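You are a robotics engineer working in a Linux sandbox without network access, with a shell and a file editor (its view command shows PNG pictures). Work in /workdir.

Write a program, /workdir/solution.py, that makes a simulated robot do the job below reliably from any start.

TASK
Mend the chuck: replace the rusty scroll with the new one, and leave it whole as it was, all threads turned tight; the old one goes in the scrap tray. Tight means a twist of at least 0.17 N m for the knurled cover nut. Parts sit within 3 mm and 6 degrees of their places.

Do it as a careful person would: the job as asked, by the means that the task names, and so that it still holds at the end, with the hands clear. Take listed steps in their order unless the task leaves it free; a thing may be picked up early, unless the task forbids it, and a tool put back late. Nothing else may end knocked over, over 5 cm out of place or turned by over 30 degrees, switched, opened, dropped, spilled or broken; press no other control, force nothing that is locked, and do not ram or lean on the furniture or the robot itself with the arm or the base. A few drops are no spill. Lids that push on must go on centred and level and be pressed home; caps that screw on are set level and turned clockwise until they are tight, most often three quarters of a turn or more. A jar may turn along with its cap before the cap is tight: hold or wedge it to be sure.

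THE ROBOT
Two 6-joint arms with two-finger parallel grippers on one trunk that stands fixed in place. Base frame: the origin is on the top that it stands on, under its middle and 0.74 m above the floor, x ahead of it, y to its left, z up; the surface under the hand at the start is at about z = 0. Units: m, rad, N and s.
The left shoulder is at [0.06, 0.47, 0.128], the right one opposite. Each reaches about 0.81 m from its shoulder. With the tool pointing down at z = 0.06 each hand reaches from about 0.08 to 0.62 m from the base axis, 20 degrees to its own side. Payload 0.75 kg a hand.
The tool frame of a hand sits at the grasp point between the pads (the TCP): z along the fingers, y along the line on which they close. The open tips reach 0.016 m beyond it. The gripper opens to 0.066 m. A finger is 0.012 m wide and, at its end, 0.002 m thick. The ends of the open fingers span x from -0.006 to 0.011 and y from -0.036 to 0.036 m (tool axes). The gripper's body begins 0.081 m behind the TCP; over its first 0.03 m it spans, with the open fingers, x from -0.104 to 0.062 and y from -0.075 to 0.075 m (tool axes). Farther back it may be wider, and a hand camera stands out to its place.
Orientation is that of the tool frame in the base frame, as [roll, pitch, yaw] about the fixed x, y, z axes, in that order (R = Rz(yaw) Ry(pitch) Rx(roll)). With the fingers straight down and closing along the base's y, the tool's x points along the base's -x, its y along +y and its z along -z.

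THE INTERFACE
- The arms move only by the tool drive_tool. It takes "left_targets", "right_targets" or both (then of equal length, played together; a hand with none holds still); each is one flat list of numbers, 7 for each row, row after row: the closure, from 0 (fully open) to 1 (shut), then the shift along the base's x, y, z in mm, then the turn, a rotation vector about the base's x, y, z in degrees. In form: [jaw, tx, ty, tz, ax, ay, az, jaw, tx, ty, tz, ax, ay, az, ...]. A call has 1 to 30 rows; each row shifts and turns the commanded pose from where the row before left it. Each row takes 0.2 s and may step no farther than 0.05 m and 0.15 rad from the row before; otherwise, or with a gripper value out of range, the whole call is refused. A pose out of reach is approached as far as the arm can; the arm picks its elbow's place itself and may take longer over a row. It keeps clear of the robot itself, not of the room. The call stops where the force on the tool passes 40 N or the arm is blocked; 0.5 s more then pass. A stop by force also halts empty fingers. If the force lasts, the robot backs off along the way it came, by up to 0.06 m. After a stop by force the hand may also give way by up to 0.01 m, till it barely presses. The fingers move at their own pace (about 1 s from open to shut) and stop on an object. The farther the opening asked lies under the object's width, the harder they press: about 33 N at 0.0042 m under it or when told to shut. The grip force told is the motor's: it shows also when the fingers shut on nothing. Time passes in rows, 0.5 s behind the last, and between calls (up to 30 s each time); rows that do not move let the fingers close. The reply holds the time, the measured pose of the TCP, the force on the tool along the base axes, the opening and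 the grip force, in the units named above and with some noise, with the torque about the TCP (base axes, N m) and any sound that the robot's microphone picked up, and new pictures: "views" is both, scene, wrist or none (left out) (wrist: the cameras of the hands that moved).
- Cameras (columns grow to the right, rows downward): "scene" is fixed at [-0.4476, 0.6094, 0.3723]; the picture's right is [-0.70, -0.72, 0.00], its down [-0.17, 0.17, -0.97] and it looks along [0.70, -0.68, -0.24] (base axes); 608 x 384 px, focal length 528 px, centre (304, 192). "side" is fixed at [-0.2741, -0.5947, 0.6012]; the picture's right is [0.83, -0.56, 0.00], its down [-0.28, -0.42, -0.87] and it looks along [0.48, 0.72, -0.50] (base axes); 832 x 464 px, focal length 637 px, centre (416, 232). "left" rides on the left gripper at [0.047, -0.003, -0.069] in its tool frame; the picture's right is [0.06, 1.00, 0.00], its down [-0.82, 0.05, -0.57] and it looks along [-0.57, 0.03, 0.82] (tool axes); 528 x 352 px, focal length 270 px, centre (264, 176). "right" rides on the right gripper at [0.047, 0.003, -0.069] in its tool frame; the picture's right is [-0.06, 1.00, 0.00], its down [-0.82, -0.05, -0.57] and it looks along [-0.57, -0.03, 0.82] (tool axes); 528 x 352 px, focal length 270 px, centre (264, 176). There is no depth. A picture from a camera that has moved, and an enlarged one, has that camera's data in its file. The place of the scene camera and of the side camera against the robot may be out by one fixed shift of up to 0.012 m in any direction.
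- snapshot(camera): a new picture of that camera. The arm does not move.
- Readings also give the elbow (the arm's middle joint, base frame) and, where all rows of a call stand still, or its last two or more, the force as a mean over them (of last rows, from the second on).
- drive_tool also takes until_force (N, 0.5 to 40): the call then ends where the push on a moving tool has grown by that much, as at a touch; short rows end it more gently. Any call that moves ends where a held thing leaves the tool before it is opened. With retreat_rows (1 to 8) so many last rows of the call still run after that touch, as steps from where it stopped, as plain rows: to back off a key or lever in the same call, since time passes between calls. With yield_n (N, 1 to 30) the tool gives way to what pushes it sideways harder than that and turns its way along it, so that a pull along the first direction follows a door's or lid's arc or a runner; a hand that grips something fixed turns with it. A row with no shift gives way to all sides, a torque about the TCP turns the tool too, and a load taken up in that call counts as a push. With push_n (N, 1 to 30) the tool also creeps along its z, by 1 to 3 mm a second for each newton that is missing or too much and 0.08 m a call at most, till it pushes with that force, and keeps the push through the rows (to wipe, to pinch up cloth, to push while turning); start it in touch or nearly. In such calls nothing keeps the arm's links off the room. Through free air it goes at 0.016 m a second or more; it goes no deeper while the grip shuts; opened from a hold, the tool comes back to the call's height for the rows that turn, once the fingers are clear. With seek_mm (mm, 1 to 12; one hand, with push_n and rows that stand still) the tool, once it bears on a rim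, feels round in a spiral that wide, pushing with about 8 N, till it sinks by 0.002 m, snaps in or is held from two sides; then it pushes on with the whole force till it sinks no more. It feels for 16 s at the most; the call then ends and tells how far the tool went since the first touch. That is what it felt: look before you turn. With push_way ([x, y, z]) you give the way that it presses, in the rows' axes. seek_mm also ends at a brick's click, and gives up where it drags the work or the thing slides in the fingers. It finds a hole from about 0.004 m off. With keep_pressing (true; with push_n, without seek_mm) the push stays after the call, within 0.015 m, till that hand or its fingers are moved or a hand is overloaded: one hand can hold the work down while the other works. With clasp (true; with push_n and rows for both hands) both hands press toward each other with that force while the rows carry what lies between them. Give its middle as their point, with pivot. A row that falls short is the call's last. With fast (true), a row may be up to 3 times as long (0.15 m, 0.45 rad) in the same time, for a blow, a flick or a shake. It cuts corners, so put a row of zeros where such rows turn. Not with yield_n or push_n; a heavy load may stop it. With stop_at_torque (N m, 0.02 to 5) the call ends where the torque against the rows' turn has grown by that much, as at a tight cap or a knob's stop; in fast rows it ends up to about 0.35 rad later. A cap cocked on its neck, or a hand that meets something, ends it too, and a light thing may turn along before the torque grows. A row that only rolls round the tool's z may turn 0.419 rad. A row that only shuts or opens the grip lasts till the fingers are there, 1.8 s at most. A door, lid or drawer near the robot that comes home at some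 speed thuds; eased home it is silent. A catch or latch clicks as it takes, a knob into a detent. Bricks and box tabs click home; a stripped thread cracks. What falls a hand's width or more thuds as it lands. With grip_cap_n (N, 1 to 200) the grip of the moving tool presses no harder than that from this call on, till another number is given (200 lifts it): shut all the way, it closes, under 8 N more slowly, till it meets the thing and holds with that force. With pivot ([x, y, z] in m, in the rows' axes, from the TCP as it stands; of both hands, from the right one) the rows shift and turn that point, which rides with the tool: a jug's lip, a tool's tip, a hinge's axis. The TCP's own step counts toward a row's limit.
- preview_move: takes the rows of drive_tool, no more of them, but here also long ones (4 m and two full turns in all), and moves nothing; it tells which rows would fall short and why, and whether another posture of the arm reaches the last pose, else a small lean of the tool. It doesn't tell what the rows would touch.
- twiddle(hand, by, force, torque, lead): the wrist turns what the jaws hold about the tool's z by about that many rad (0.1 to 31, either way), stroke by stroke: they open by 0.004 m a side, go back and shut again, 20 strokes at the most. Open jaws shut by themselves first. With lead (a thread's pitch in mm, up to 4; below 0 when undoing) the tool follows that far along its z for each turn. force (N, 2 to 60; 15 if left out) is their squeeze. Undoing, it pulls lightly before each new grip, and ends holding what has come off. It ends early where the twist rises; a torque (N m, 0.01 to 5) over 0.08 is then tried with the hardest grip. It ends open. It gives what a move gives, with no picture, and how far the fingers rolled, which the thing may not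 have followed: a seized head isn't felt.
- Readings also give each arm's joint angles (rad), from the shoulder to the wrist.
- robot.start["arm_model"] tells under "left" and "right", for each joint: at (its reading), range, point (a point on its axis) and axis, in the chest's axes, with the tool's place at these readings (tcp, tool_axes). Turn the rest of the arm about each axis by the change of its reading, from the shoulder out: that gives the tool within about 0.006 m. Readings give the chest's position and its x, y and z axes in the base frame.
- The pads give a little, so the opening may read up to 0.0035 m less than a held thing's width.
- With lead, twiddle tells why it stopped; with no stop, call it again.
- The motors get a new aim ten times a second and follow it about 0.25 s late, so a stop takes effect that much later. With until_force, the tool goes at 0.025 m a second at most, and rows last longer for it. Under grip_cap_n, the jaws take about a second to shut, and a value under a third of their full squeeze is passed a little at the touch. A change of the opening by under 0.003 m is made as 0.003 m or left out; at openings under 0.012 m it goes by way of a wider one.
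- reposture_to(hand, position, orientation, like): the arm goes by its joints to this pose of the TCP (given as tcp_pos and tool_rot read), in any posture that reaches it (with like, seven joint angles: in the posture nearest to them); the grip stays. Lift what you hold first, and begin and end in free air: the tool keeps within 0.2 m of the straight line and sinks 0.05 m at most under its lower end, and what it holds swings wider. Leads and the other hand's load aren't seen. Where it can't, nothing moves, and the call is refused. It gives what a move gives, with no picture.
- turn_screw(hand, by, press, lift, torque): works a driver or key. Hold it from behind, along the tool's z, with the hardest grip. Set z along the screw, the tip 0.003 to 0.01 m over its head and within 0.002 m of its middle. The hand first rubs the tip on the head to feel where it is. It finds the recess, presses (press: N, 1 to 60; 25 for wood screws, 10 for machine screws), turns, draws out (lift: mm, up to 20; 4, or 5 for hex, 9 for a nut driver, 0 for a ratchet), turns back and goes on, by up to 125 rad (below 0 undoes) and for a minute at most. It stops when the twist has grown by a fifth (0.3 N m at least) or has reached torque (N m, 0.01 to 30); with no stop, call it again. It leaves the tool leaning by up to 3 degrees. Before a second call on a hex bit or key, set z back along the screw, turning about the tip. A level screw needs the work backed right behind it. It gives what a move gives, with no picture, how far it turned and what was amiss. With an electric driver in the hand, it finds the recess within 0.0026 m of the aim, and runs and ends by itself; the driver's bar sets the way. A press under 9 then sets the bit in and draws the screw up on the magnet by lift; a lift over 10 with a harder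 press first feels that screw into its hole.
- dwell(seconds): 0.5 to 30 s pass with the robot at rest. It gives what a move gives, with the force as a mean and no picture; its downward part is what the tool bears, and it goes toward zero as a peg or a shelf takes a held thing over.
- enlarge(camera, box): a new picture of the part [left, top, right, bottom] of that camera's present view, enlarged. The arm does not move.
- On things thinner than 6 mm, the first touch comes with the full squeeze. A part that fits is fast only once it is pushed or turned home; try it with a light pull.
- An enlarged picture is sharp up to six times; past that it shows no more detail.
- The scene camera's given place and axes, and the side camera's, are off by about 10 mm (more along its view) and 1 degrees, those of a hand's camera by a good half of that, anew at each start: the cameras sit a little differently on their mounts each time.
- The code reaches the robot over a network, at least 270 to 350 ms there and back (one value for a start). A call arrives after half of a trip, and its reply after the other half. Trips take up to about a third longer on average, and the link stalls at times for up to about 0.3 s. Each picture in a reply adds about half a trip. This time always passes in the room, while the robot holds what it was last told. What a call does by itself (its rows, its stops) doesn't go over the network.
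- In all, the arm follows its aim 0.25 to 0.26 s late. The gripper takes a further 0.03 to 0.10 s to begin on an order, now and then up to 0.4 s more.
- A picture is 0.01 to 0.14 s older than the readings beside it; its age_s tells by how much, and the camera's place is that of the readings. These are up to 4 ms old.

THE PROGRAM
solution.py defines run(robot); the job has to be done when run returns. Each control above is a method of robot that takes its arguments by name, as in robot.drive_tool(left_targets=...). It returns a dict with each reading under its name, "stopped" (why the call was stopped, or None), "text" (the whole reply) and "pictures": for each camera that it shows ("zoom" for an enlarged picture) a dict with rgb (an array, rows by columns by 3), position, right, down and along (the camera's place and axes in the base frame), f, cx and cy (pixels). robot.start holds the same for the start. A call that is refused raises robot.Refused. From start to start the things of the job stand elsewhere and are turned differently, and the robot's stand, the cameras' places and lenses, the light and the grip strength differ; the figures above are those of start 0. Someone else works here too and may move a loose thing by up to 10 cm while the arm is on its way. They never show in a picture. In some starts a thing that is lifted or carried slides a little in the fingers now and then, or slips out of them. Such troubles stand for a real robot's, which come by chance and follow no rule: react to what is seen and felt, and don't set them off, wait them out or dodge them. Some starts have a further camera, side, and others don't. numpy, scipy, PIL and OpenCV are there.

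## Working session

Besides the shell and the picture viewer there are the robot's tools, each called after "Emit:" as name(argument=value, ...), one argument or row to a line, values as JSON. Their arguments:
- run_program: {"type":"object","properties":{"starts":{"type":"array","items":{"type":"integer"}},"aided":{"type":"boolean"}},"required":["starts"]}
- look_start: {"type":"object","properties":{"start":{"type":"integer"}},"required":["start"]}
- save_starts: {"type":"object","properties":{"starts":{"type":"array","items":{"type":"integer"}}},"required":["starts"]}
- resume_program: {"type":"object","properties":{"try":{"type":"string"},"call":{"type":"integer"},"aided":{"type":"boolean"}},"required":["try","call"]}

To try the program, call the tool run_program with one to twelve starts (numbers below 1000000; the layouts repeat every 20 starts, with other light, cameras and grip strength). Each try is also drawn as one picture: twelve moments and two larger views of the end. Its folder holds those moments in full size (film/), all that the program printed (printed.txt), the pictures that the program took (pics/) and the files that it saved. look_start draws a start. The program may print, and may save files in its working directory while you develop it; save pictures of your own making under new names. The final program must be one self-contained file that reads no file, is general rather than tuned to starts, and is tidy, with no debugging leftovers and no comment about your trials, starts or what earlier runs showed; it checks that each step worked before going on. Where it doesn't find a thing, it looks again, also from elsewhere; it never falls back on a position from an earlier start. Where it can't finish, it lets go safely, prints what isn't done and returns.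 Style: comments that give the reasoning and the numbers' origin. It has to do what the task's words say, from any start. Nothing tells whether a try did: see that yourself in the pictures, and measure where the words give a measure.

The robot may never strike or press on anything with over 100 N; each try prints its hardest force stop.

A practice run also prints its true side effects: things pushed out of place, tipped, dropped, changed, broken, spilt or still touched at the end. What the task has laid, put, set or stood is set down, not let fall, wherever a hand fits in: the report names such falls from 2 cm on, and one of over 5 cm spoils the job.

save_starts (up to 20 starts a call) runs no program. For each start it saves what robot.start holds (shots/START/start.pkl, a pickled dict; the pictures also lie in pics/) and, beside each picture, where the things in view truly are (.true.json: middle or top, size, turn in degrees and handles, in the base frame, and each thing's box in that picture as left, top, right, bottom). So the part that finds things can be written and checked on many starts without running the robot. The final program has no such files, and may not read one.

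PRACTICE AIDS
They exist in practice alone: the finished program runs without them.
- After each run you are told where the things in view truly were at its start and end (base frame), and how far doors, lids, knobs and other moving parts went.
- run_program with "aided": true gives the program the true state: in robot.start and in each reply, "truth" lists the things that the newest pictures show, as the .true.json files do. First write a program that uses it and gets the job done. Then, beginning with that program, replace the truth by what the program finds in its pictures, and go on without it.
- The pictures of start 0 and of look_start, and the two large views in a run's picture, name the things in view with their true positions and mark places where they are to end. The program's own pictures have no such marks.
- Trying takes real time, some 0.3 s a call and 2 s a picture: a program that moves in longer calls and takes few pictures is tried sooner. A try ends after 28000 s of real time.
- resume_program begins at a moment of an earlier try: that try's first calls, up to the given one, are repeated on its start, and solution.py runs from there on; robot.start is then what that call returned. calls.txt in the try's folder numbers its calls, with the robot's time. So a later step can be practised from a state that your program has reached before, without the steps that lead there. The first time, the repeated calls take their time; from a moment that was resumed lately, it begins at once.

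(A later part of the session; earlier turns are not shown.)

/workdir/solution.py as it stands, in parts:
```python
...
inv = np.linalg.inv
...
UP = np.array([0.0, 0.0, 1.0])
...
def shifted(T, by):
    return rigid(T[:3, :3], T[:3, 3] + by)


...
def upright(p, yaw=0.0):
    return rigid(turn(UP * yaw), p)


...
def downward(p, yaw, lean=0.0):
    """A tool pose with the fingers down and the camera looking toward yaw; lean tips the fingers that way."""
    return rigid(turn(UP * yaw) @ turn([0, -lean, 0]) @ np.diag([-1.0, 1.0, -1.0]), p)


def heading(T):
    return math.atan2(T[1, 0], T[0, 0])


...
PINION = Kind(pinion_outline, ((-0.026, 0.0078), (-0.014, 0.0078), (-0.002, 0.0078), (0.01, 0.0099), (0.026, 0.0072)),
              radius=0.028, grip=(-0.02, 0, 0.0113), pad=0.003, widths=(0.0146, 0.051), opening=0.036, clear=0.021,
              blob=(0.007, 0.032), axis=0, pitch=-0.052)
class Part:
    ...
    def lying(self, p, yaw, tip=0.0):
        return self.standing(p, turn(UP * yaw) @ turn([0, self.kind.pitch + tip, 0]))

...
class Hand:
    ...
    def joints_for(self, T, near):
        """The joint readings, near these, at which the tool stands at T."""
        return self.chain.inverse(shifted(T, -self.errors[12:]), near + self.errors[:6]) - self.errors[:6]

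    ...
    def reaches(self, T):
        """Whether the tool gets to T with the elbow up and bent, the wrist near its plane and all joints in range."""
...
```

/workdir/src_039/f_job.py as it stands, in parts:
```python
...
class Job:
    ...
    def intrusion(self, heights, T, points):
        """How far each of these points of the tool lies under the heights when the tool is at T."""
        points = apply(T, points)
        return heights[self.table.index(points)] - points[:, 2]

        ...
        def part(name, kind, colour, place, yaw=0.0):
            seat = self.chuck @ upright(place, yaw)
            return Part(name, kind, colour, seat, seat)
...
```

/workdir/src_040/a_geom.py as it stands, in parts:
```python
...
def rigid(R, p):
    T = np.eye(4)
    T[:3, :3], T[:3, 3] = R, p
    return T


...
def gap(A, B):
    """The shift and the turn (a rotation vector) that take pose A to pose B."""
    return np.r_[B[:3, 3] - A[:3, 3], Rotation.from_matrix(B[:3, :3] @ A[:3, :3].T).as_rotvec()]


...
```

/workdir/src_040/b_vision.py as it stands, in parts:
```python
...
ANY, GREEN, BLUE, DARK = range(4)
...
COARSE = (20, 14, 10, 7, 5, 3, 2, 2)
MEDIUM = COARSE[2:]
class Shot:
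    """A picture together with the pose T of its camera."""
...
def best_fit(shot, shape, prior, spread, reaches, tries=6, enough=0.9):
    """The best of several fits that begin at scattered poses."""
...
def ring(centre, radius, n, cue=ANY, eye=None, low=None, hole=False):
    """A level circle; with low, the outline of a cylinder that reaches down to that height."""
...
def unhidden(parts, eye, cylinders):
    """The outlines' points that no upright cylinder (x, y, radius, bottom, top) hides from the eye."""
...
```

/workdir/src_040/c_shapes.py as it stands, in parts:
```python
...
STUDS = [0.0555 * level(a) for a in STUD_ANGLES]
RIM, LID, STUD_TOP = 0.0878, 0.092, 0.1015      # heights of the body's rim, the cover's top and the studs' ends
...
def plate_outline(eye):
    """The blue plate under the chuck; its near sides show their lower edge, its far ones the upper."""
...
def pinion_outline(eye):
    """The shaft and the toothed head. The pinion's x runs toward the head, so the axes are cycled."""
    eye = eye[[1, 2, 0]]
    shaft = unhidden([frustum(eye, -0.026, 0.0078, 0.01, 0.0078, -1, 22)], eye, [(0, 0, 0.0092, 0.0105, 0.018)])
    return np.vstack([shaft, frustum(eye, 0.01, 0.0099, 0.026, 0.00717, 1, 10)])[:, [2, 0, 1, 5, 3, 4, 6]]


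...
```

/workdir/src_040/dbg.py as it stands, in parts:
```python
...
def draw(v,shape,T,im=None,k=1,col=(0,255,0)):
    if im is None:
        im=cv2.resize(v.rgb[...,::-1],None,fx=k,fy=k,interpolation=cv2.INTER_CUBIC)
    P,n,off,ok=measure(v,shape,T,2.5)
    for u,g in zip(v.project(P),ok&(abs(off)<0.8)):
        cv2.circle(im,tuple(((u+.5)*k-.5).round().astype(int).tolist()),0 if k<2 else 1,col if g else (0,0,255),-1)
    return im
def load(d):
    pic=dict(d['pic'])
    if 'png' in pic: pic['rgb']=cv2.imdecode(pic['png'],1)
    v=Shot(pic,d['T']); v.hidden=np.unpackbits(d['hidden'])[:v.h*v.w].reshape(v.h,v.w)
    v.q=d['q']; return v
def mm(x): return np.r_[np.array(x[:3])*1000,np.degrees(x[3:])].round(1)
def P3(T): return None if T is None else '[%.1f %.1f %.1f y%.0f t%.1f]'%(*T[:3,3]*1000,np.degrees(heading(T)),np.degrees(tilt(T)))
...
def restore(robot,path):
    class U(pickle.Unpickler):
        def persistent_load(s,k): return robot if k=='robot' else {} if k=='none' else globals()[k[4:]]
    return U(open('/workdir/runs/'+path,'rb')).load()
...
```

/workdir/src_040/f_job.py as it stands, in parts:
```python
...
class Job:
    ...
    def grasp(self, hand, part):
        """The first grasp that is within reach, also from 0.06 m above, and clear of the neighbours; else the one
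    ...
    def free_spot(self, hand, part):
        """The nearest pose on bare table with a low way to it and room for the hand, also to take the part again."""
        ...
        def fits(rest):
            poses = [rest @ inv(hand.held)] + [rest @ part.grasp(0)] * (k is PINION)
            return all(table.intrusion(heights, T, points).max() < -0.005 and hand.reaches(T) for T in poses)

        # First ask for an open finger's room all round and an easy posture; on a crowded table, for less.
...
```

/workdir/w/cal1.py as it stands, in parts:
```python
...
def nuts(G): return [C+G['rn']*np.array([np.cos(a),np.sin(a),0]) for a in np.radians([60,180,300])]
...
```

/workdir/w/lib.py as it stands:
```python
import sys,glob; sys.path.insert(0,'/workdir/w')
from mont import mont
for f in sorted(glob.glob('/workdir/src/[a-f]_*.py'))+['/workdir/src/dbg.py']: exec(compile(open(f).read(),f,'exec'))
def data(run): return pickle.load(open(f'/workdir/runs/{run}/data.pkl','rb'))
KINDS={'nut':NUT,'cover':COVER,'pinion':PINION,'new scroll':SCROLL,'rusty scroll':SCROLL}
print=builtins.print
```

View /workdir/w/h210.png

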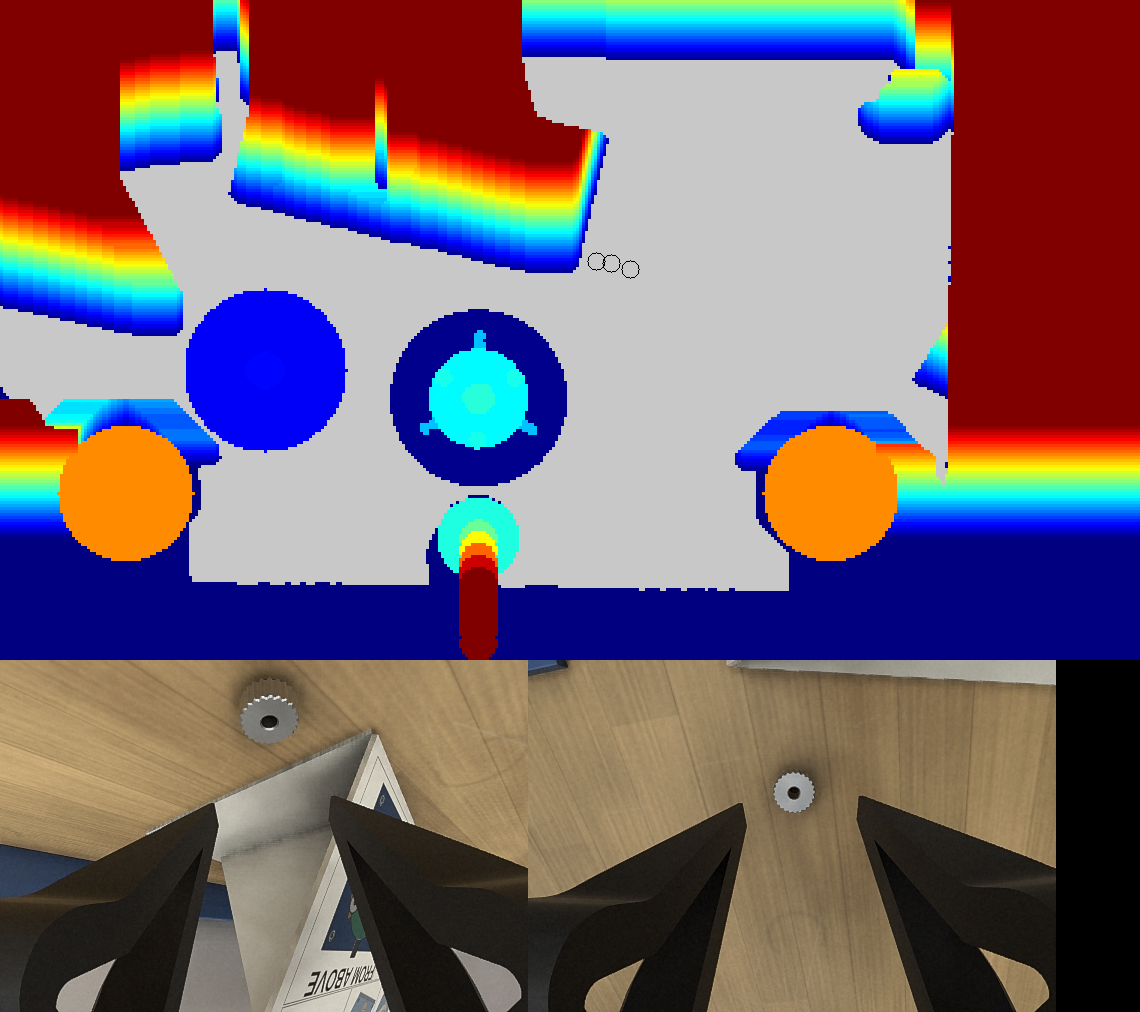

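```bash
cd /workdir; python3 - <<'E'
p='src/f_job.py'; s=open(p).read()
old="""            poses = [rest @ inv(hand.held)] + [rest @ part.grasp(0)] * (k is PINION)
            return all(table.intrusion(heights, T, points).max() < -0.005 and hand.reaches(T) for T in poses)
"""
new="""            put = rest @ inv(hand.held)
            take = rest @ part.grasp(0) if k is PINION else downward(rest[:3, 3] + k.grip, heading(put) + np.pi)
            return all(table.intrusion(heights, T, points).max() < -0.005 and hand.reaches(T) for T in (put, take))
"""
assert old in s; open(p,'w').write(s.replace(old,new))
E
cat src/[a-f]_*.py > solution.py; python3 w/lint.py solution.py
python3 - <<'E'
exec(open('/workdir/w/lib.py').read())
import glob
# offline check of the changed function on a saved state: a nut held with a lean beside the leaflet
n,i,job=restore(None,'040_start210/cp_15.pkl')
h=job.right; nut=job.nuts[0]
nut.pose=upright([0.371,-0.156,0]); T=job.grasp(h,nut); print('grasp',P3(T))
h.q=h.joints_for(shifted(T,UP*0.022),h.q); h.load=nut; h.held=inv(T)@nut.pose; h.width=0.0228
r=job.free_spot(h,nut); print('spot',P3(r)); nut.pose=nut.lying(r[:3,3]*[1,1,0],heading(r)); h.load=None; print('regrasp',P3(job.grasp(h,nut)))
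E
```

```text
unused globals {'run'}
unused members {'__init__'}
unknown attrs {('table', 'mean')}
unused locals nut_outline {'eye'}
unused locals grasps {'self'}
long [] 1658
grasp [367.6 -159.4 18.8 y-135 t151.4]
spot [336.0 -184.0 0.0 y-85 t0.0]
regrasp [336.0 -184.0 20.0 y-74 t180.0]
```

Emit:
run_program(
  starts=[213,214,215,216,217,218,219,220,221,222,223,232],
)

```text
start 213: the program ran to its end; ended at 2035 s after 1226 calls; force stops 0; side effects: none; picture: runs/041_start213/film.png
truly, at the start (base frame, m): new scroll middle [0.116, -0.3, 0.016], turned 123.0 degrees; green back cover middle [0.17, 0.0, 0.1], turned -90.0 degrees; bevel pinion middle [0.226, 0.0, 0.077], turned 89.0 degrees; bevel pinion middle [0.142, 0.049, 0.077], turned -150.0 degrees; bevel pinion middle [0.142, -0.049, 0.077], turned 151.0 degrees; knurled cover nut middle [0.198, -0.048, 0.1], turned -90.0 degrees; knurled cover nut middle [0.198, 0.048, 0.1], turned -90.0 degrees; knurled cover nut middle [0.114, 0.0, 0.1], turned -90.0 degrees; scrap top [0.2, 0.28, 0.004], turned -90.0 degrees; leaflet middle [0.473, -0.019, 0.133], turned -98.0 degrees; scrap tray middle [0.2, 0.28, 0.016], turned -90.0 degrees
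truly, at the end (base frame, m): new scroll middle [0.17, 0.0, 0.071], turned -128.0 degrees; green back cover middle [0.169, 0.0, 0.1], turned -90.0 degrees; bevel pinion middle [0.227, 0.0, 0.077], turned 90.0 degrees; bevel pinion middle [0.142, 0.05, 0.077], turned -150.0 degrees; bevel pinion middle [0.142, -0.049, 0.077], turned 150.0 degrees; knurled cover nut middle [0.198, -0.048, 0.1], turned -145.0 degrees; knurled cover nut middle [0.198, 0.048, 0.1], turned 0.0 degrees; knurled cover nut middle [0.114, 0.0, 0.1], turned -153.0 degrees; rusty scroll middle [0.204, 0.284, 0.02], turned -70.0 degrees; scrap top [0.2, 0.28, 0.004], turned -90.0 degrees; scrap tray middle [0.2, 0.28, 0.016], turned -90.0 degrees; box of nitrile gloves middle [0.53, 0.48, 0.033], turned -85.0 degrees; lid middle [0.55, -0.56, 0.153], turned -90.0 degrees; penetrating oil can middle [0.55, -0.56, 0.081], turned -90.0 degrees
The second nut slipped out of the fingers; looking for it.
The chuck is whole again with the new scroll, and the rusty one is in the scrap tray.

start 214: the program ran to its end; ended at 2036 s after 1268 calls; force stops 0; side effects: none; picture: runs/041_start214/film.png
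truly, at the start (base frame, m): new scroll middle [0.091, -0.283, 0.016], turned -45.0 degrees; green back cover middle [0.17, 0.0, 0.1], turned -90.0 degrees; bevel pinion middle [0.226, 0.0, 0.077], turned 89.0 degrees; bevel pinion middle [0.142, 0.049, 0.077], turned -150.0 degrees; bevel pinion middle [0.142, -0.049, 0.077], turned 151.0 degrees; knurled cover nut middle [0.198, -0.048, 0.1], turned -90.0 degrees; knurled cover nut middle [0.198, 0.048, 0.1], turned -90.0 degrees; knurled cover nut middle [0.114, 0.0, 0.1], turned -90.0 degrees; scrap top [0.2, 0.28, 0.004], turned -90.0 degrees; leaflet middle [0.418, -0.1, 0.133], turned -82.0 degrees; scrap tray middle [0.2, 0.28, 0.016], turned -90.0 degrees; box of nitrile gloves middle [0.53, 0.48, 0.033], turned -85.0 degrees
truly, at the end (base frame, m): new scroll middle [0.17, 0.0, 0.071], turned -106.0 degrees; green back cover middle [0.17, 0.0, 0.1], turned -90.0 degrees; bevel pinion middle [0.227, 0.001, 0.077], turned 90.0 degrees; bevel pinion middle [0.142, 0.049, 0.077], turned -151.0 degrees; bevel pinion middle [0.142, -0.049, 0.077], turned 150.0 degrees; knurled cover nut middle [0.198, -0.048, 0.1], turned -101.0 degrees; knurled cover nut middle [0.198, 0.048, 0.1], turned -128.0 degrees; knurled cover nut middle [0.114, 0.0, 0.1], turned 164.0 degrees; rusty scroll middle [0.205, 0.28, 0.02], turned -70.0 degrees; scrap top [0.2, 0.28, 0.004], turned -90.0 degrees; scrap tray middle [0.2, 0.28, 0.016], turned -90.0 degrees; box of nitrile gloves middle [0.53, 0.48, 0.033], turned -85.0 degrees; lid middle [0.55, -0.56, 0.153], turned -90.0 degrees; leaflet middle [0.418, -0.1, 0.133], turned -82.0 degrees; penetrating oil can middle [0.55, -0.56, 0.081], turned -90.0 degrees
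The third nut slipped out of the fingers; looking for it.
The chuck is whole again with the new scroll, and the rusty one is in the scrap tray.

start 215: the program ran to its end; ended at 2049 s after 1267 calls; force stops 0; side effects: none; picture: runs/041_start215/film.png
truly, at the start (base frame, m): new scroll middle [0.244, -0.27, 0.016], turned 144.0 degrees; green back cover middle [0.17, -0.1, 0.1], turned -90.0 degrees; bevel pinion middle [0.226, -0.1, 0.077], turned 89.0 degrees; bevel pinion middle [0.142, -0.051, 0.077], turned -150.0 degrees; bevel pinion middle [0.142, -0.149, 0.077], turned 151.0 degrees; knurled cover nut middle [0.198, -0.148, 0.1], turned -90.0 degrees; knurled cover nut middle [0.198, -0.052, 0.1], turned -90.0 degrees; knurled cover nut middle [0.114, -0.1, 0.1], turned -90.0 degrees; scrap top [0.2, 0.18, 0.004], turned -90.0 degrees; leaflet middle [0.434, -0.15, 0.133], turned -89.0 degrees; box of nitrile gloves middle [0.53, 0.38, 0.033], turned -85.0 degrees; scrap tray middle [0.2, 0.18, 0.016], turned -90.0 degrees
truly, at the end (base frame, m): new scroll middle [0.17, -0.1, 0.071], turned -170.0 degrees; green back cover middle [0.171, -0.099, 0.1], turned -90.0 degrees; bevel pinion middle [0.227, -0.099, 0.077], turned -90.0 degrees; bevel pinion middle [0.142, -0.051, 0.077], turned -150.0 degrees; bevel pinion middle [0.141, -0.149, 0.077], turned 150.0 degrees; knurled cover nut middle [0.198, -0.148, 0.1], turned 171.0 degrees; knurled cover nut middle [0.198, -0.052, 0.1], turned 138.0 degrees; knurled cover nut middle [0.114, -0.1, 0.1], turned 44.0 degrees; rusty scroll middle [0.204, 0.185, 0.02], turned -76.0 degrees; scrap top [0.2, 0.179, 0.004], turned -90.0 degrees; leaflet middle [0.434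, -0.15, 0.133], turned -89.0 degrees; scrap tray middle [0.2, 0.179, 0.016], turned -90.0 degrees; box of nitrile gloves middle [0.53, 0.38, 0.033], turned -85.0 degrees; lid middle [0.55, -0.66, 0.153], turned -90.0 degrees
The chuck is whole again with the new scroll, and the rusty one is in the scrap tray.

start 216: the program ran to its end; ended at 2000 s after 1168 calls; force stops 0; side effects: none; picture: runs/041_start216/film.png
truly, at the start (base frame, m): new scroll middle [0.223, -0.261, 0.016], turned -87.0 degrees; green back cover middle [0.17, -0.05, 0.1], turned -90.0 degrees; bevel pinion middle [0.226, -0.05, 0.077], turned 89.0 degrees; bevel pinion middle [0.142, -0.001, 0.077], turned -150.0 degrees; bevel pinion middle [0.142, -0.099, 0.077], turned 151.0 degrees; knurled cover nut middle [0.198, -0.098, 0.1], turned -90.0 degrees; knurled cover nut middle [0.198, -0.002, 0.1], turned -90.0 degrees; knurled cover nut middle [0.115, -0.05, 0.1], turned -90.0 degrees; scrap top [0.2, 0.23, 0.004], turned -90.0 degrees; leaflet middle [0.439, -0.027, 0.133], turned -102.0 degrees; scrap tray middle [0.2, 0.23, 0.016], turned -90.0 degrees
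truly, at the end (base frame, m): new scroll middle [0.17, -0.05, 0.071], turned -43.0 degrees; green back cover middle [0.169, -0.049, 0.1], turned -90.0 degrees; bevel pinion middle [0.227, -0.049, 0.077], turned 90.0 degrees; bevel pinion middle [0.142, 0.0, 0.077], turned -151.0 degrees; bevel pinion middle [0.142, -0.099, 0.077], turned 150.0 degrees; knurled cover nut middle [0.198, -0.098, 0.1], turned 12.0 degrees; knurled cover nut middle [0.198, -0.002, 0.1], turned 152.0 degrees; knurled cover nut middle [0.115, -0.05, 0.1], turned -88.0 degrees; rusty scroll middle [0.206, 0.232, 0.02], turned -69.0 degrees; scrap top [0.2, 0.23, 0.004], turned -90.0 degrees; scrap tray middle [0.2, 0.23, 0.016], turned -90.0 degrees; box of nitrile gloves middle [0.53, 0.43, 0.033], turned -85.0 degrees; lid middle [0.55, -0.61, 0.153], turned -90.0 degrees; penetrating oil can middle [0.55, -0.61, 0.081], turned -90.0 degrees; leaflet middle [0.439, -0.027, 0.133], turned -102.0 degrees
The chuck is whole again with the new scroll, and the rusty one is in the scrap tray.

start 217: the program ran to its end; ended at 2052 s after 1215 calls; force stops 0; side effects: none; picture: runs/041_start217/film.png
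truly, at the start (base frame, m): new scroll middle [0.094, -0.259, 0.016], turned 82.0 degrees; green back cover middle [0.17, -0.1, 0.1], turned -90.0 degrees; bevel pinion middle [0.142, -0.051, 0.077], turned -150.0 degrees; bevel pinion middle [0.142, -0.149, 0.077], turned 151.0 degrees; knurled cover nut middle [0.198, -0.148, 0.1], turned -90.0 degrees; knurled cover nut middle [0.198, -0.052, 0.1], turned -90.0 degrees; knurled cover nut middle [0.114, -0.1, 0.1], turned -90.0 degrees; scrap top [0.2, 0.18, 0.004], turned -90.0 degrees; box of nitrile gloves middle [0.53, 0.38, 0.033], turned -85.0 degrees; lid middle [0.55, -0.66, 0.153], turned -90.0 degrees; penetrating oil can middle [0.55, -0.66, 0.081], turned -90.0 degrees; leaflet middle [0.447, -0.114, 0.133], turned -93.0 degrees; scrap tray middle [0.2, 0.18, 0.016], turned -90.0 degrees
truly, at the end (base frame, m): new scroll middle [0.17, -0.1, 0.071], turned -25.0 degrees; green back cover middle [0.17, -0.099, 0.1], turned -90.0 degrees; bevel pinion middle [0.142, -0.05, 0.077], turned -151.0 degrees; bevel pinion middle [0.141, -0.149, 0.077], turned 150.0 degrees; knurled cover nut middle [0.198, -0.148, 0.1], turned -124.0 degrees; knurled cover nut middle [0.198, -0.052, 0.1], turned -93.0 degrees; knurled cover nut middle [0.114, -0.1, 0.1], turned 118.0 degrees; rusty scroll middle [0.204, 0.181, 0.02], turned -74.0 degrees; scrap top [0.2, 0.18, 0.004], turned -90.0 degrees; scrap tray middle [0.2, 0.18, 0.016], turned -90.0 degrees; box of nitrile gloves middle [0.53, 0.38, 0.033], turned -85.0 degrees; leaflet middle [0.447, -0.114, 0.133], turned -93.0 degrees; lid middle [0.55, -0.66, 0.153], turned -90.0 degrees
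The second nut slipped out of the fingers; looking for it.
The chuck is whole again with the new scroll, and the rusty one is in the scrap tray.

start 218: the program ran to its end; ended at 2091 s after 1276 calls; force stops 0; side effects: none; picture: runs/041_start218/film.png
truly, at the start (base frame, m): new scroll middle [0.181, -0.22, 0.016], turned -99.0 degrees; green back cover middle [0.17, 0.0, 0.1], turned -90.0 degrees; bevel pinion middle [0.226, 0.0, 0.077], turned 89.0 degrees; bevel pinion middle [0.142, 0.049, 0.077], turned -150.0 degrees; bevel pinion middle [0.142, -0.049, 0.077], turned 151.0 degrees; knurled cover nut middle [0.198, -0.048, 0.1], turned -90.0 degrees; knurled cover nut middle [0.198, 0.048, 0.1], turned -90.0 degrees; knurled cover nut middle [0.114, 0.0, 0.1], turned -90.0 degrees; scrap top [0.2, 0.28, 0.004], turned -90.0 degrees; leaflet middle [0.421, 0.057, 0.133], turned -85.0 degrees; scrap tray middle [0.2, 0.28, 0.016], turned -90.0 degrees; box of nitrile gloves middle [0.53, 0.48, 0.033], turned -85.0 degrees
truly, at the end (base frame, m): new scroll middle [0.17, 0.0, 0.071], turned -50.0 degrees; green back cover middle [0.171, 0.0, 0.1], turned -90.0 degrees; bevel pinion middle [0.227, 0.001, 0.077], turned 90.0 degrees; bevel pinion middle [0.141, 0.049, 0.077], turned -150.0 degrees; bevel pinion middle [0.142, -0.049, 0.077], turned 150.0 degrees; knurled cover nut middle [0.198, -0.048, 0.1], turned 141.0 degrees; knurled cover nut middle [0.198, 0.048, 0.1], turned -115.0 degrees; knurled cover nut middle [0.114, 0.0, 0.1], turned 162.0 degrees; rusty scroll middle [0.206, 0.282, 0.02], turned -67.0 degrees; scrap top [0.2, 0.28, 0.004], turned -90.0 degrees; scrap tray middle [0.2, 0.28, 0.016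], turned -90.0 degrees; lid middle [0.55, -0.56, 0.153], turned -90.0 degrees; box of nitrile gloves middle [0.53, 0.48, 0.033], turned -85.0 degrees; leaflet middle [0.421, 0.057, 0.133], turned -85.0 degrees; penetrating oil can middle [0.55, -0.56, 0.081], turned -90.0 degrees
The first nut slipped out of the fingers; looking for it.
The chuck is whole again with the new scroll, and the rusty one is in the scrap tray.

start 219: the program ran to its end; ended at 1995 s after 1225 calls; force stops 0; side effects: none; picture: runs/041_start219/film.png
truly, at the start (base frame, m): new scroll middle [0.175, -0.273, 0.016], turned -128.0 degrees; green back cover middle [0.17, 0.0, 0.1], turned -90.0 degrees; bevel pinion middle [0.226, 0.0, 0.077], turned 89.0 degrees; bevel pinion middle [0.142, 0.049, 0.077], turned -150.0 degrees; bevel pinion middle [0.142, -0.049, 0.077], turned 151.0 degrees; knurled cover nut middle [0.198, -0.048, 0.1], turned -90.0 degrees; knurled cover nut middle [0.198, 0.048, 0.1], turned -90.0 degrees; knurled cover nut middle [0.114, 0.0, 0.1], turned -90.0 degrees; scrap top [0.2, 0.28, 0.004], turned -90.0 degrees; leaflet middle [0.468, 0.065, 0.133], turned -76.0 degrees; scrap tray middle [0.2, 0.28, 0.016], turned -90.0 degrees
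truly, at the end (base frame, m): new scroll middle [0.17, 0.0, 0.071], turned -93.0 degrees; green back cover middle [0.17, 0.001, 0.1], turned -90.0 degrees; bevel pinion middle [0.227, 0.0, 0.077], turned 90.0 degrees; bevel pinion middle [0.142, 0.049, 0.077], turned -150.0 degrees; bevel pinion middle [0.141, -0.049, 0.077], turned 150.0 degrees; knurled cover nut middle [0.198, -0.048, 0.1], turned -141.0 degrees; knurled cover nut middle [0.198, 0.048, 0.1], turned -90.0 degrees; knurled cover nut middle [0.114, 0.0, 0.1], turned -29.0 degrees; rusty scroll middle [0.206, 0.283, 0.02], turned -63.0 degrees; scrap top [0.2, 0.28, 0.004], turned -90.0 degrees; scrap tray middle [0.2, 0.28, 0.016], turned -90.0 degrees; lid middle [0.55, -0.56, 0.153], turned -90.0 degrees; box of nitrile gloves middle [0.53, 0.48, 0.033], turned -85.0 degrees; penetrating oil can middle [0.55, -0.56, 0.081], turned -90.0 degrees; leaflet middle [0.468, 0.065, 0.133], turned -76.0 degrees
The first nut slipped out of the fingers; looking for it.
The chuck is whole again with the new scroll, and the rusty one is in the scrap tray.

start 220: the program ran to its end; ended at 1940 s after 1186 calls; force stops 0; side effects: none; picture: runs/041_start220/film.png
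truly, at the start (base frame, m): new scroll middle [0.262, -0.244, 0.016], turned 164.0 degrees; green back cover middle [0.17, 0.0, 0.1], turned -90.0 degrees; bevel pinion middle [0.226, 0.0, 0.077], turned 89.0 degrees; bevel pinion middle [0.142, 0.049, 0.077], turned -150.0 degrees; bevel pinion middle [0.142, -0.049, 0.077], turned 151.0 degrees; knurled cover nut middle [0.198, -0.048, 0.1], turned -90.0 degrees; knurled cover nut middle [0.198, 0.048, 0.1], turned -90.0 degrees; knurled cover nut middle [0.114, 0.0, 0.1], turned -90.0 degrees; scrap top [0.2, 0.28, 0.004], turned -90.0 degrees; leaflet middle [0.44, -0.061, 0.133], turned -91.0 degrees; scrap tray middle [0.2, 0.28, 0.016], turned -90.0 degrees
truly, at the end (base frame, m): new scroll middle [0.17, 0.0, 0.071], turned -147.0 degrees; green back cover middle [0.17, 0.001, 0.1], turned -90.0 degrees; bevel pinion middle [0.227, 0.001, 0.077], turned 90.0 degrees; bevel pinion middle [0.142, 0.05, 0.077], turned -150.0 degrees; bevel pinion middle [0.142, -0.049, 0.077], turned 150.0 degrees; knurled cover nut middle [0.198, -0.048, 0.1], turned -124.0 degrees; knurled cover nut middle [0.198, 0.048, 0.1], turned -116.0 degrees; knurled cover nut middle [0.114, 0.0, 0.1], turned -85.0 degrees; rusty scroll middle [0.206, 0.28, 0.02], turned -69.0 degrees; scrap top [0.2, 0.28, 0.004], turned -90.0 degrees; scrap tray middle [0.2, 0.28, 0.016], turned -90.0 degrees; box of nitrile gloves middle [0.53, 0.48, 0.033], turned -85.0 degrees; lid middle [0.55, -0.56, 0.153], turned -90.0 degrees; penetrating oil can middle [0.55, -0.56, 0.081], turned -90.0 degrees; leaflet middle [0.44, -0.061, 0.133], turned -91.0 degrees
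The chuck is whole again with the new scroll, and the rusty one is in the scrap tray.

start 221: the program ran to its end; ended at 2036 s after 1244 calls; force stops 0; side effects: none; picture: runs/041_start221/film.png
truly, at the start (base frame, m): new scroll middle [0.202, -0.231, 0.016], turned -36.0 degrees; green back cover middle [0.17, 0.0, 0.1], turned -90.0 degrees; bevel pinion middle [0.226, 0.0, 0.077], turned 89.0 degrees; bevel pinion middle [0.142, 0.049, 0.077], turned -150.0 degrees; bevel pinion middle [0.142, -0.049, 0.077], turned 151.0 degrees; knurled cover nut middle [0.198, -0.048, 0.1], turned -90.0 degrees; knurled cover nut middle [0.198, 0.048, 0.1], turned -90.0 degrees; knurled cover nut middle [0.114, 0.0, 0.1], turned -90.0 degrees; scrap top [0.2, 0.28, 0.004], turned -90.0 degrees; leaflet middle [0.476, 0.022, 0.133], turned -77.0 degrees; scrap tray middle [0.2, 0.28, 0.016], turned -90.0 degrees
truly, at the end (base frame, m): new scroll middle [0.17, 0.0, 0.071], turned 30.0 degrees; green back cover middle [0.17, -0.001, 0.1], turned -90.0 degrees; bevel pinion middle [0.227, 0.001, 0.077], turned 90.0 degrees; bevel pinion middle [0.142, 0.05, 0.077], turned -151.0 degrees; bevel pinion middle [0.142, -0.049, 0.077], turned 150.0 degrees; knurled cover nut middle [0.198, -0.048, 0.1], turned -98.0 degrees; knurled cover nut middle [0.198, 0.048, 0.1], turned -97.0 degrees; knurled cover nut middle [0.114, 0.0, 0.1], turned -18.0 degrees; rusty scroll middle [0.205, 0.279, 0.02], turned -66.0 degrees; scrap top [0.2, 0.28, 0.004], turned -90.0 degrees; scrap tray middle [0.2, 0.28, 0.016], turned -90.0 degrees; lid middle [0.55, -0.56, 0.153], turned -90.0 degrees; box of nitrile gloves middle [0.53, 0.48, 0.033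], turned -85.0 degrees; penetrating oil can middle [0.55, -0.56, 0.081], turned -90.0 degrees
The chuck is whole again with the new scroll, and the rusty one is in the scrap tray.

start 222: the program ran to its end; ended at 2085 s after 1282 calls; force stops 0; side effects: none; picture: runs/041_start222/film.png
truly, at the start (base frame, m): new scroll middle [0.183, -0.228, 0.016], turned 120.0 degrees; green back cover middle [0.17, 0.0, 0.1], turned -90.0 degrees; bevel pinion middle [0.226, 0.0, 0.077], turned 89.0 degrees; bevel pinion middle [0.142, 0.049, 0.077], turned -150.0 degrees; bevel pinion middle [0.142, -0.049, 0.077], turned 151.0 degrees; knurled cover nut middle [0.198, -0.048, 0.1], turned -90.0 degrees; knurled cover nut middle [0.198, 0.048, 0.1], turned -90.0 degrees; knurled cover nut middle [0.114, 0.0, 0.1], turned -90.0 degrees; scrap top [0.2, 0.28, 0.004], turned -90.0 degrees; leaflet middle [0.413, -0.043, 0.133], turned -99.0 degrees; scrap tray middle [0.2, 0.28, 0.016], turned -90.0 degrees; box of nitrile gloves middle [0.53, 0.48, 0.033], turned -85.0 degrees
truly, at the end (base frame, m): new scroll middle [0.17, 0.0, 0.071], turned 174.0 degrees; green back cover middle [0.169, 0.0, 0.1], turned -90.0 degrees; bevel pinion middle [0.227, -0.001, 0.077], turned 90.0 degrees; bevel pinion middle [0.142, 0.048, 0.077], turned -150.0 degrees; bevel pinion middle [0.141, -0.049, 0.077], turned 150.0 degrees; knurled cover nut middle [0.198, -0.048, 0.1], turned -81.0 degrees; knurled cover nut middle [0.198, 0.048, 0.1], turned -148.0 degrees; knurled cover nut middle [0.114, 0.0, 0.1], turned -72.0 degrees; rusty scroll middle [0.205, 0.284, 0.02], turned -67.0 degrees; scrap top [0.201, 0.279, 0.004], turned -90.0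 degrees; scrap tray middle [0.201, 0.279, 0.016], turned -90.0 degrees; lid middle [0.55, -0.56, 0.153], turned -90.0 degrees; box of nitrile gloves middle [0.53, 0.48, 0.033], turned -85.0 degrees; penetrating oil can middle [0.55, -0.56, 0.081], turned -90.0 degrees; leaflet middle [0.413, -0.043, 0.133], turned -99.0 degrees
The chuck is whole again with the new scroll, and the rusty one is in the scrap tray.

start 223: the program ran to its end; ended at 2010 s after 1228 calls; force stops 0; side effects: none; picture: runs/041_start223/film.png
truly, at the start (base frame, m): new scroll middle [0.22, -0.183, 0.016], turned -11.0 degrees; green back cover middle [0.17, 0.0, 0.1], turned -90.0 degrees; bevel pinion middle [0.226, 0.0, 0.077], turned 89.0 degrees; bevel pinion middle [0.142, 0.049, 0.077], turned -150.0 degrees; bevel pinion middle [0.142, -0.049, 0.077], turned 151.0 degrees; knurled cover nut middle [0.198, -0.048, 0.1], turned -90.0 degrees; knurled cover nut middle [0.198, 0.048, 0.1], turned -90.0 degrees; knurled cover nut middle [0.114, 0.0, 0.1], turned -90.0 degrees; scrap top [0.2, 0.28, 0.004], turned -90.0 degrees; leaflet middle [0.428, 0.113, 0.133], turned -95.0 degrees; scrap tray middle [0.2, 0.28, 0.016], turned -90.0 degrees; box of nitrile gloves middle [0.53, 0.48, 0.033], turned -85.0 degrees
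truly, at the end (base frame, m): new scroll middle [0.17, 0.0, 0.071], turned 45.0 degrees; green back cover middle [0.17, -0.001, 0.1], turned -90.0 degrees; bevel pinion middle [0.227, 0.001, 0.077], turned 90.0 degrees; bevel pinion middle [0.142, 0.049, 0.077], turned 30.0 degrees; bevel pinion middle [0.142, -0.049, 0.077], turned 150.0 degrees; knurled cover nut middle [0.198, -0.048, 0.1], turned 22.0 degrees; knurled cover nut middle [0.198, 0.048, 0.1], turned 81.0 degrees; knurled cover nut middle [0.114, 0.0, 0.1], turned -100.0 degrees; rusty scroll middle [0.204, 0.285, 0.02], turned -64.0 degrees; scrap top [0.2, 0.28, 0.004], turned -90.0 degrees; scrap tray middle [0.2, 0.28, 0.016], turned -90.0 degrees; leaflet middle [0.428, 0.113, 0.133], turned -95.0 degrees; lid middle [0.55, -0.56, 0.153], turned -90.0 degrees; box of nitrile gloves middle [0.53, 0.48, 0.033], turned -85.0 degrees; penetrating oil can middle [0.55, -0.56, 0.081], turned -90.0 degrees
The chuck is whole again with the new scroll, and the rusty one is in the scrap tray.

start 232: the program ran to its end; ended at 1964 s after 1148 calls; force stops 0; side effects: none; picture: runs/041_start232/film.png
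truly, at the start (base frame, m): new scroll middle [0.16, -0.34, 0.016], turned 170.0 degrees; green back cover middle [0.12, -0.1, 0.1], turned -90.0 degrees; bevel pinion middle [0.176, -0.1, 0.077], turned 89.0 degrees; bevel pinion middle [0.092, -0.051, 0.077], turned -150.0 degrees; bevel pinion middle [0.092, -0.149, 0.077], turned 151.0 degrees; knurled cover nut middle [0.148, -0.148, 0.1], turned -90.0 degrees; knurled cover nut middle [0.148, -0.052, 0.1], turned -90.0 degrees; knurled cover nut middle [0.064, -0.1, 0.1], turned -90.0 degrees; scrap top [0.15, 0.18, 0.004], turned -90.0 degrees; box of nitrile gloves middle [0.48, 0.38, 0.033], turned -85.0 degrees; lid middle [0.5, -0.66, 0.153], turned -90.0 degrees; leaflet middle [0.351, -0.187, 0.133], turned -96.0 degrees; penetrating oil can middle [0.5, -0.66, 0.081], turned -90.0 degrees
truly, at the end (base frame, m): new scroll middle [0.12, -0.1, 0.071], turned -165.0 degrees; green back cover middle [0.12, -0.1, 0.1], turned -90.0 degrees; bevel pinion middle [0.177, -0.099, 0.077], turned 90.0 degrees; bevel pinion middle [0.092, -0.051, 0.077], turned -151.0 degrees; bevel pinion middle [0.092, -0.149, 0.077], turned 150.0 degrees; knurled cover nut middle [0.148, -0.148, 0.1], turned 175.0 degrees; knurled cover nut middle [0.148, -0.052, 0.1], turned -6.0 degrees; knurled cover nut middle [0.064, -0.1, 0.1], turned 53.0 degrees; rusty scroll middle [0.154, 0.186, 0.02], turned -81.0 degrees; scrap top [0.15, 0.179, 0.004], turned -90.0 degrees; leaflet middle [0.351, -0.187, 0.133], turned -96.0 degrees; box of nitrile gloves middle [0.48, 0.38, 0.033], turned -85.0 degrees; scrap tray middle [0.15, 0.179, 0.016], turned -90.0 degrees; lid middle [0.5, -0.66, 0.153], turned -90.0 degrees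; penetrating oil can middle [0.5, -0.66, 0.081], turned -90.0 degrees
The chuck is whole again with the new scroll, and the rusty one is in the scrap tray.
```

```bash
cd /workdir; cp solution.py solution_041.py; ls runs/041_start217 runs/041_start217/film; ls runs/041_start217/pics | tail -8; tail -3 runs/041_start217/calls.txt | cut -c1-200
```

```text
runs/041_start217:
calls.txt
film
film.png
pics
printed.txt
solution.py

runs/041_start217/film:
00_0s.png
01_55s.png
02_116s.png
03_192s.png
04_299s.png
05_466s.png
06_749s.png
07_926s.png
08_1146s.png
09_1410s.png
10_1734s.png
11_2052s.png
903_right.json
903_right.png
906_right.json
906_right.png
920_zoom.json
920_zoom.png
923_zoom.json
923_zoom.png
1213 2046.3 s snapshot
1214 2050.5 s drive_tool
1215 2052.2 s drive_tool
```

View /workdir/runs/041_start217/film.png

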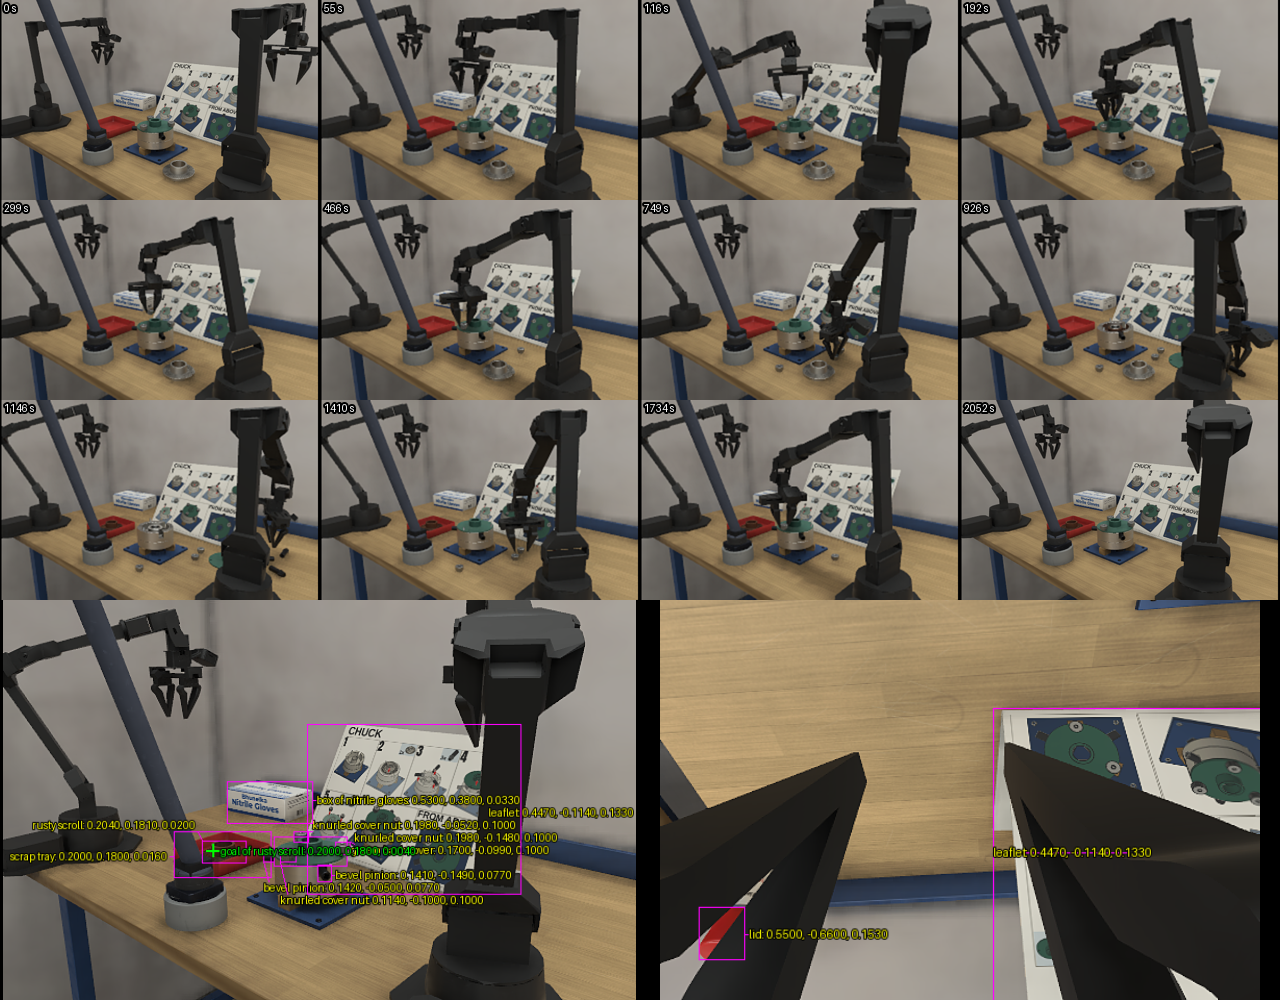

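```bash
cd /workdir; python3 - <<'E'
import glob,cv2,numpy as np,os
fs=sorted(glob.glob('runs/041_start217/pics/*.png'),key=lambda f:int(os.path.basename(f).split('_')[0]))
print(len(fs),[os.path.basename(f) for f in fs[-30:]])
fs=[f for f in fs if 'right' in f or 'zoom' in f][-30:]
sel=[f for f in fs if 'right' in f][-12:]
ims=[]
for f in sel:
    im=cv2.resize(cv2.imread(f),(528,352)); cv2.putText(im,os.path.basename(f),(5,20),0,0.6,(0,255,255),2); ims.append(cv2.resize(im,(440,293)))
while len(ims)%3: ims.append(ims[0]*0)
cv2.imwrite('w/m217.png',np.vstack([np.hstack(ims[i:i+3]) for i in range(0,len(ims),3)]))
E
```

```text
86 ['720_right.png', '725_right.png', '739_zoom.png', '742_zoom.png', '770_right.png', '776_right.png', '792_zoom.png', '795_zoom.png', '817_right.png', '821_right.png', '833_zoom.png', '836_zoom.png', '861_right.png', '864_right.png', '876_right.png', '878_right.png', '903_right.png', '906_right.png', '920_zoom.png', '923_zoom.png', '1028_right.png', '1031_right.png', '1044_zoom.png', '1047_zoom.png', '1150_right.png', '1153_right.png', '1168_zoom.png', '1171_zoom.png', '1185_zoom.png', '1281_right.png']
```

View /workdir/w/m217.png

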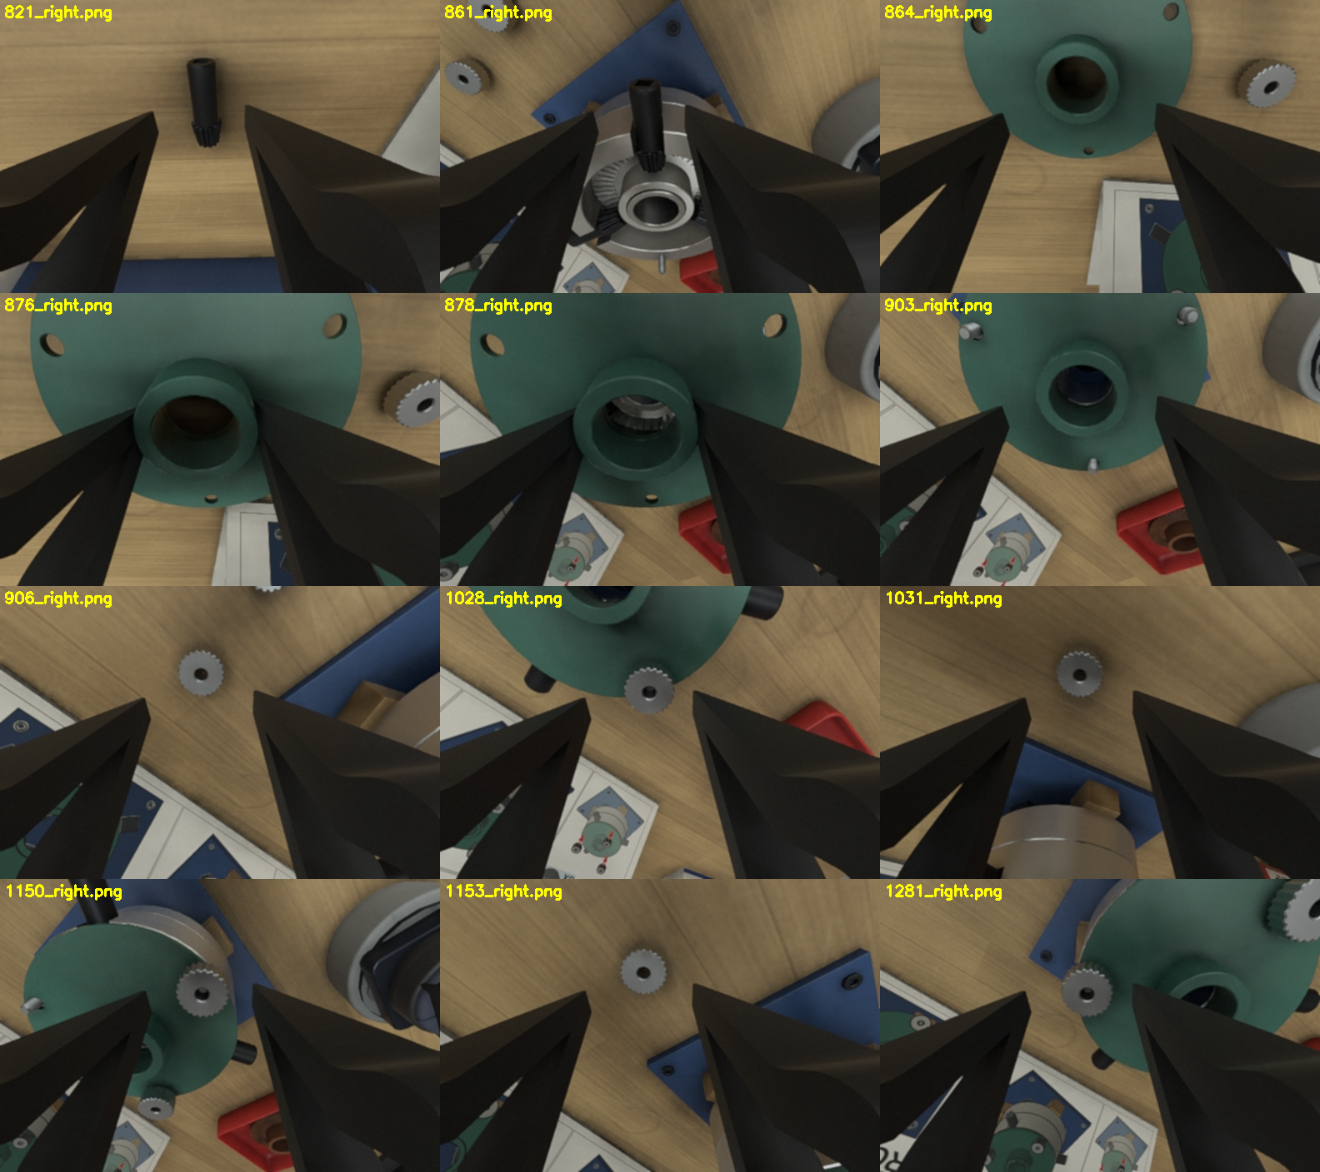

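```bash
cd /workdir; cat runs/041_start217/pics/1281_right.json | cut -c1-600; python3 - <<'E'
exec(open('/workdir/w/lib.py').read())
import json
def shot_of(f):
    j=json.load(open(f[:-4]+'.json')); j['rgb']=cv2.imread(f)[...,::-1]
    T=rigid(Rotation.from_matrix(np.array([j['right'],j['down'],j['along']]).T).as_matrix(),j['position']); return Shot(j,T)
out=[]
for f in ['runs/041_start217/pics/1028_right.png','runs/041_start217/pics/1281_right.png']:
    v=shot_of(f); C=upright([0.17,-0.1,0])
    def chuck(eye): 
        parts=[ring(UP*LID,0.06235,220,GREEN,eye,0.0891),ring(UP*0.1118,0.02083,40),ring(UP*0.1118,0.0149,40),plate_outline(eye),ring(STUDS[0 if '1028' in f else 2]+UP*0.1079,0.00325,24,DARK),ring(STUDS[0 if '1028' in f else 2]+UP*0.1078,0.01205,60)]
        return unhidden(parts,eye,[(0,0,0.0205,LID,0.1115),(0,0,0.0615,0.087,0.0915)])
    fit=best_fit(v,chuck,C,np.array([0.015]*3+[0.06]*3),(60,40,28)+COARSE,tries=60)
    seat=fit.T@upright([0.056,0,0.077],np.pi)
    def tail(eye):
        o=pinion_outline(eye); o=o[o[:,0]<-0.012]; return o
    p=best_fit(v,tail,seat,np.array([0.003,0.003,0.001,0.01,0.01,0.1]),MEDIUM)
    print(f[-14:],'chuck',round(fit.score,2),fit.points,'pinion',round(p.score,2),p.points,mm(gap(seat,p.T)))
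    im=draw(v,chuck,fit.T,k=2); out.append(draw(v,tail,p.T,im,k=2,col=(0,255,255)))
cv2.imwrite('w/f217.png',cv2.resize(np.hstack(out),None,fx=0.7,fy=0.7,interpolation=cv2.INTER_AREA))
E
```

```text
{"position": [0.1602, -0.1787, 0.2089], "right": [-0.6173, 0.7862, -0.0296], "down": [0.6359, 0.5207, 0.5695], "along": [0.4632, 0.3327, -0.8214], "f": 269.9, "cx": 264.0, "cy": 176.0, "age_s": 0.028}
1028_right.png chuck 0.58 220 pinion 0.87 31 [-0.2 -0.1 -0.3 -0.   0.1  0.1]
1281_right.png chuck 0.46 349 pinion 0.9 31 [-0.1  0.5 -0.3 -0.   0.   1.3]
```

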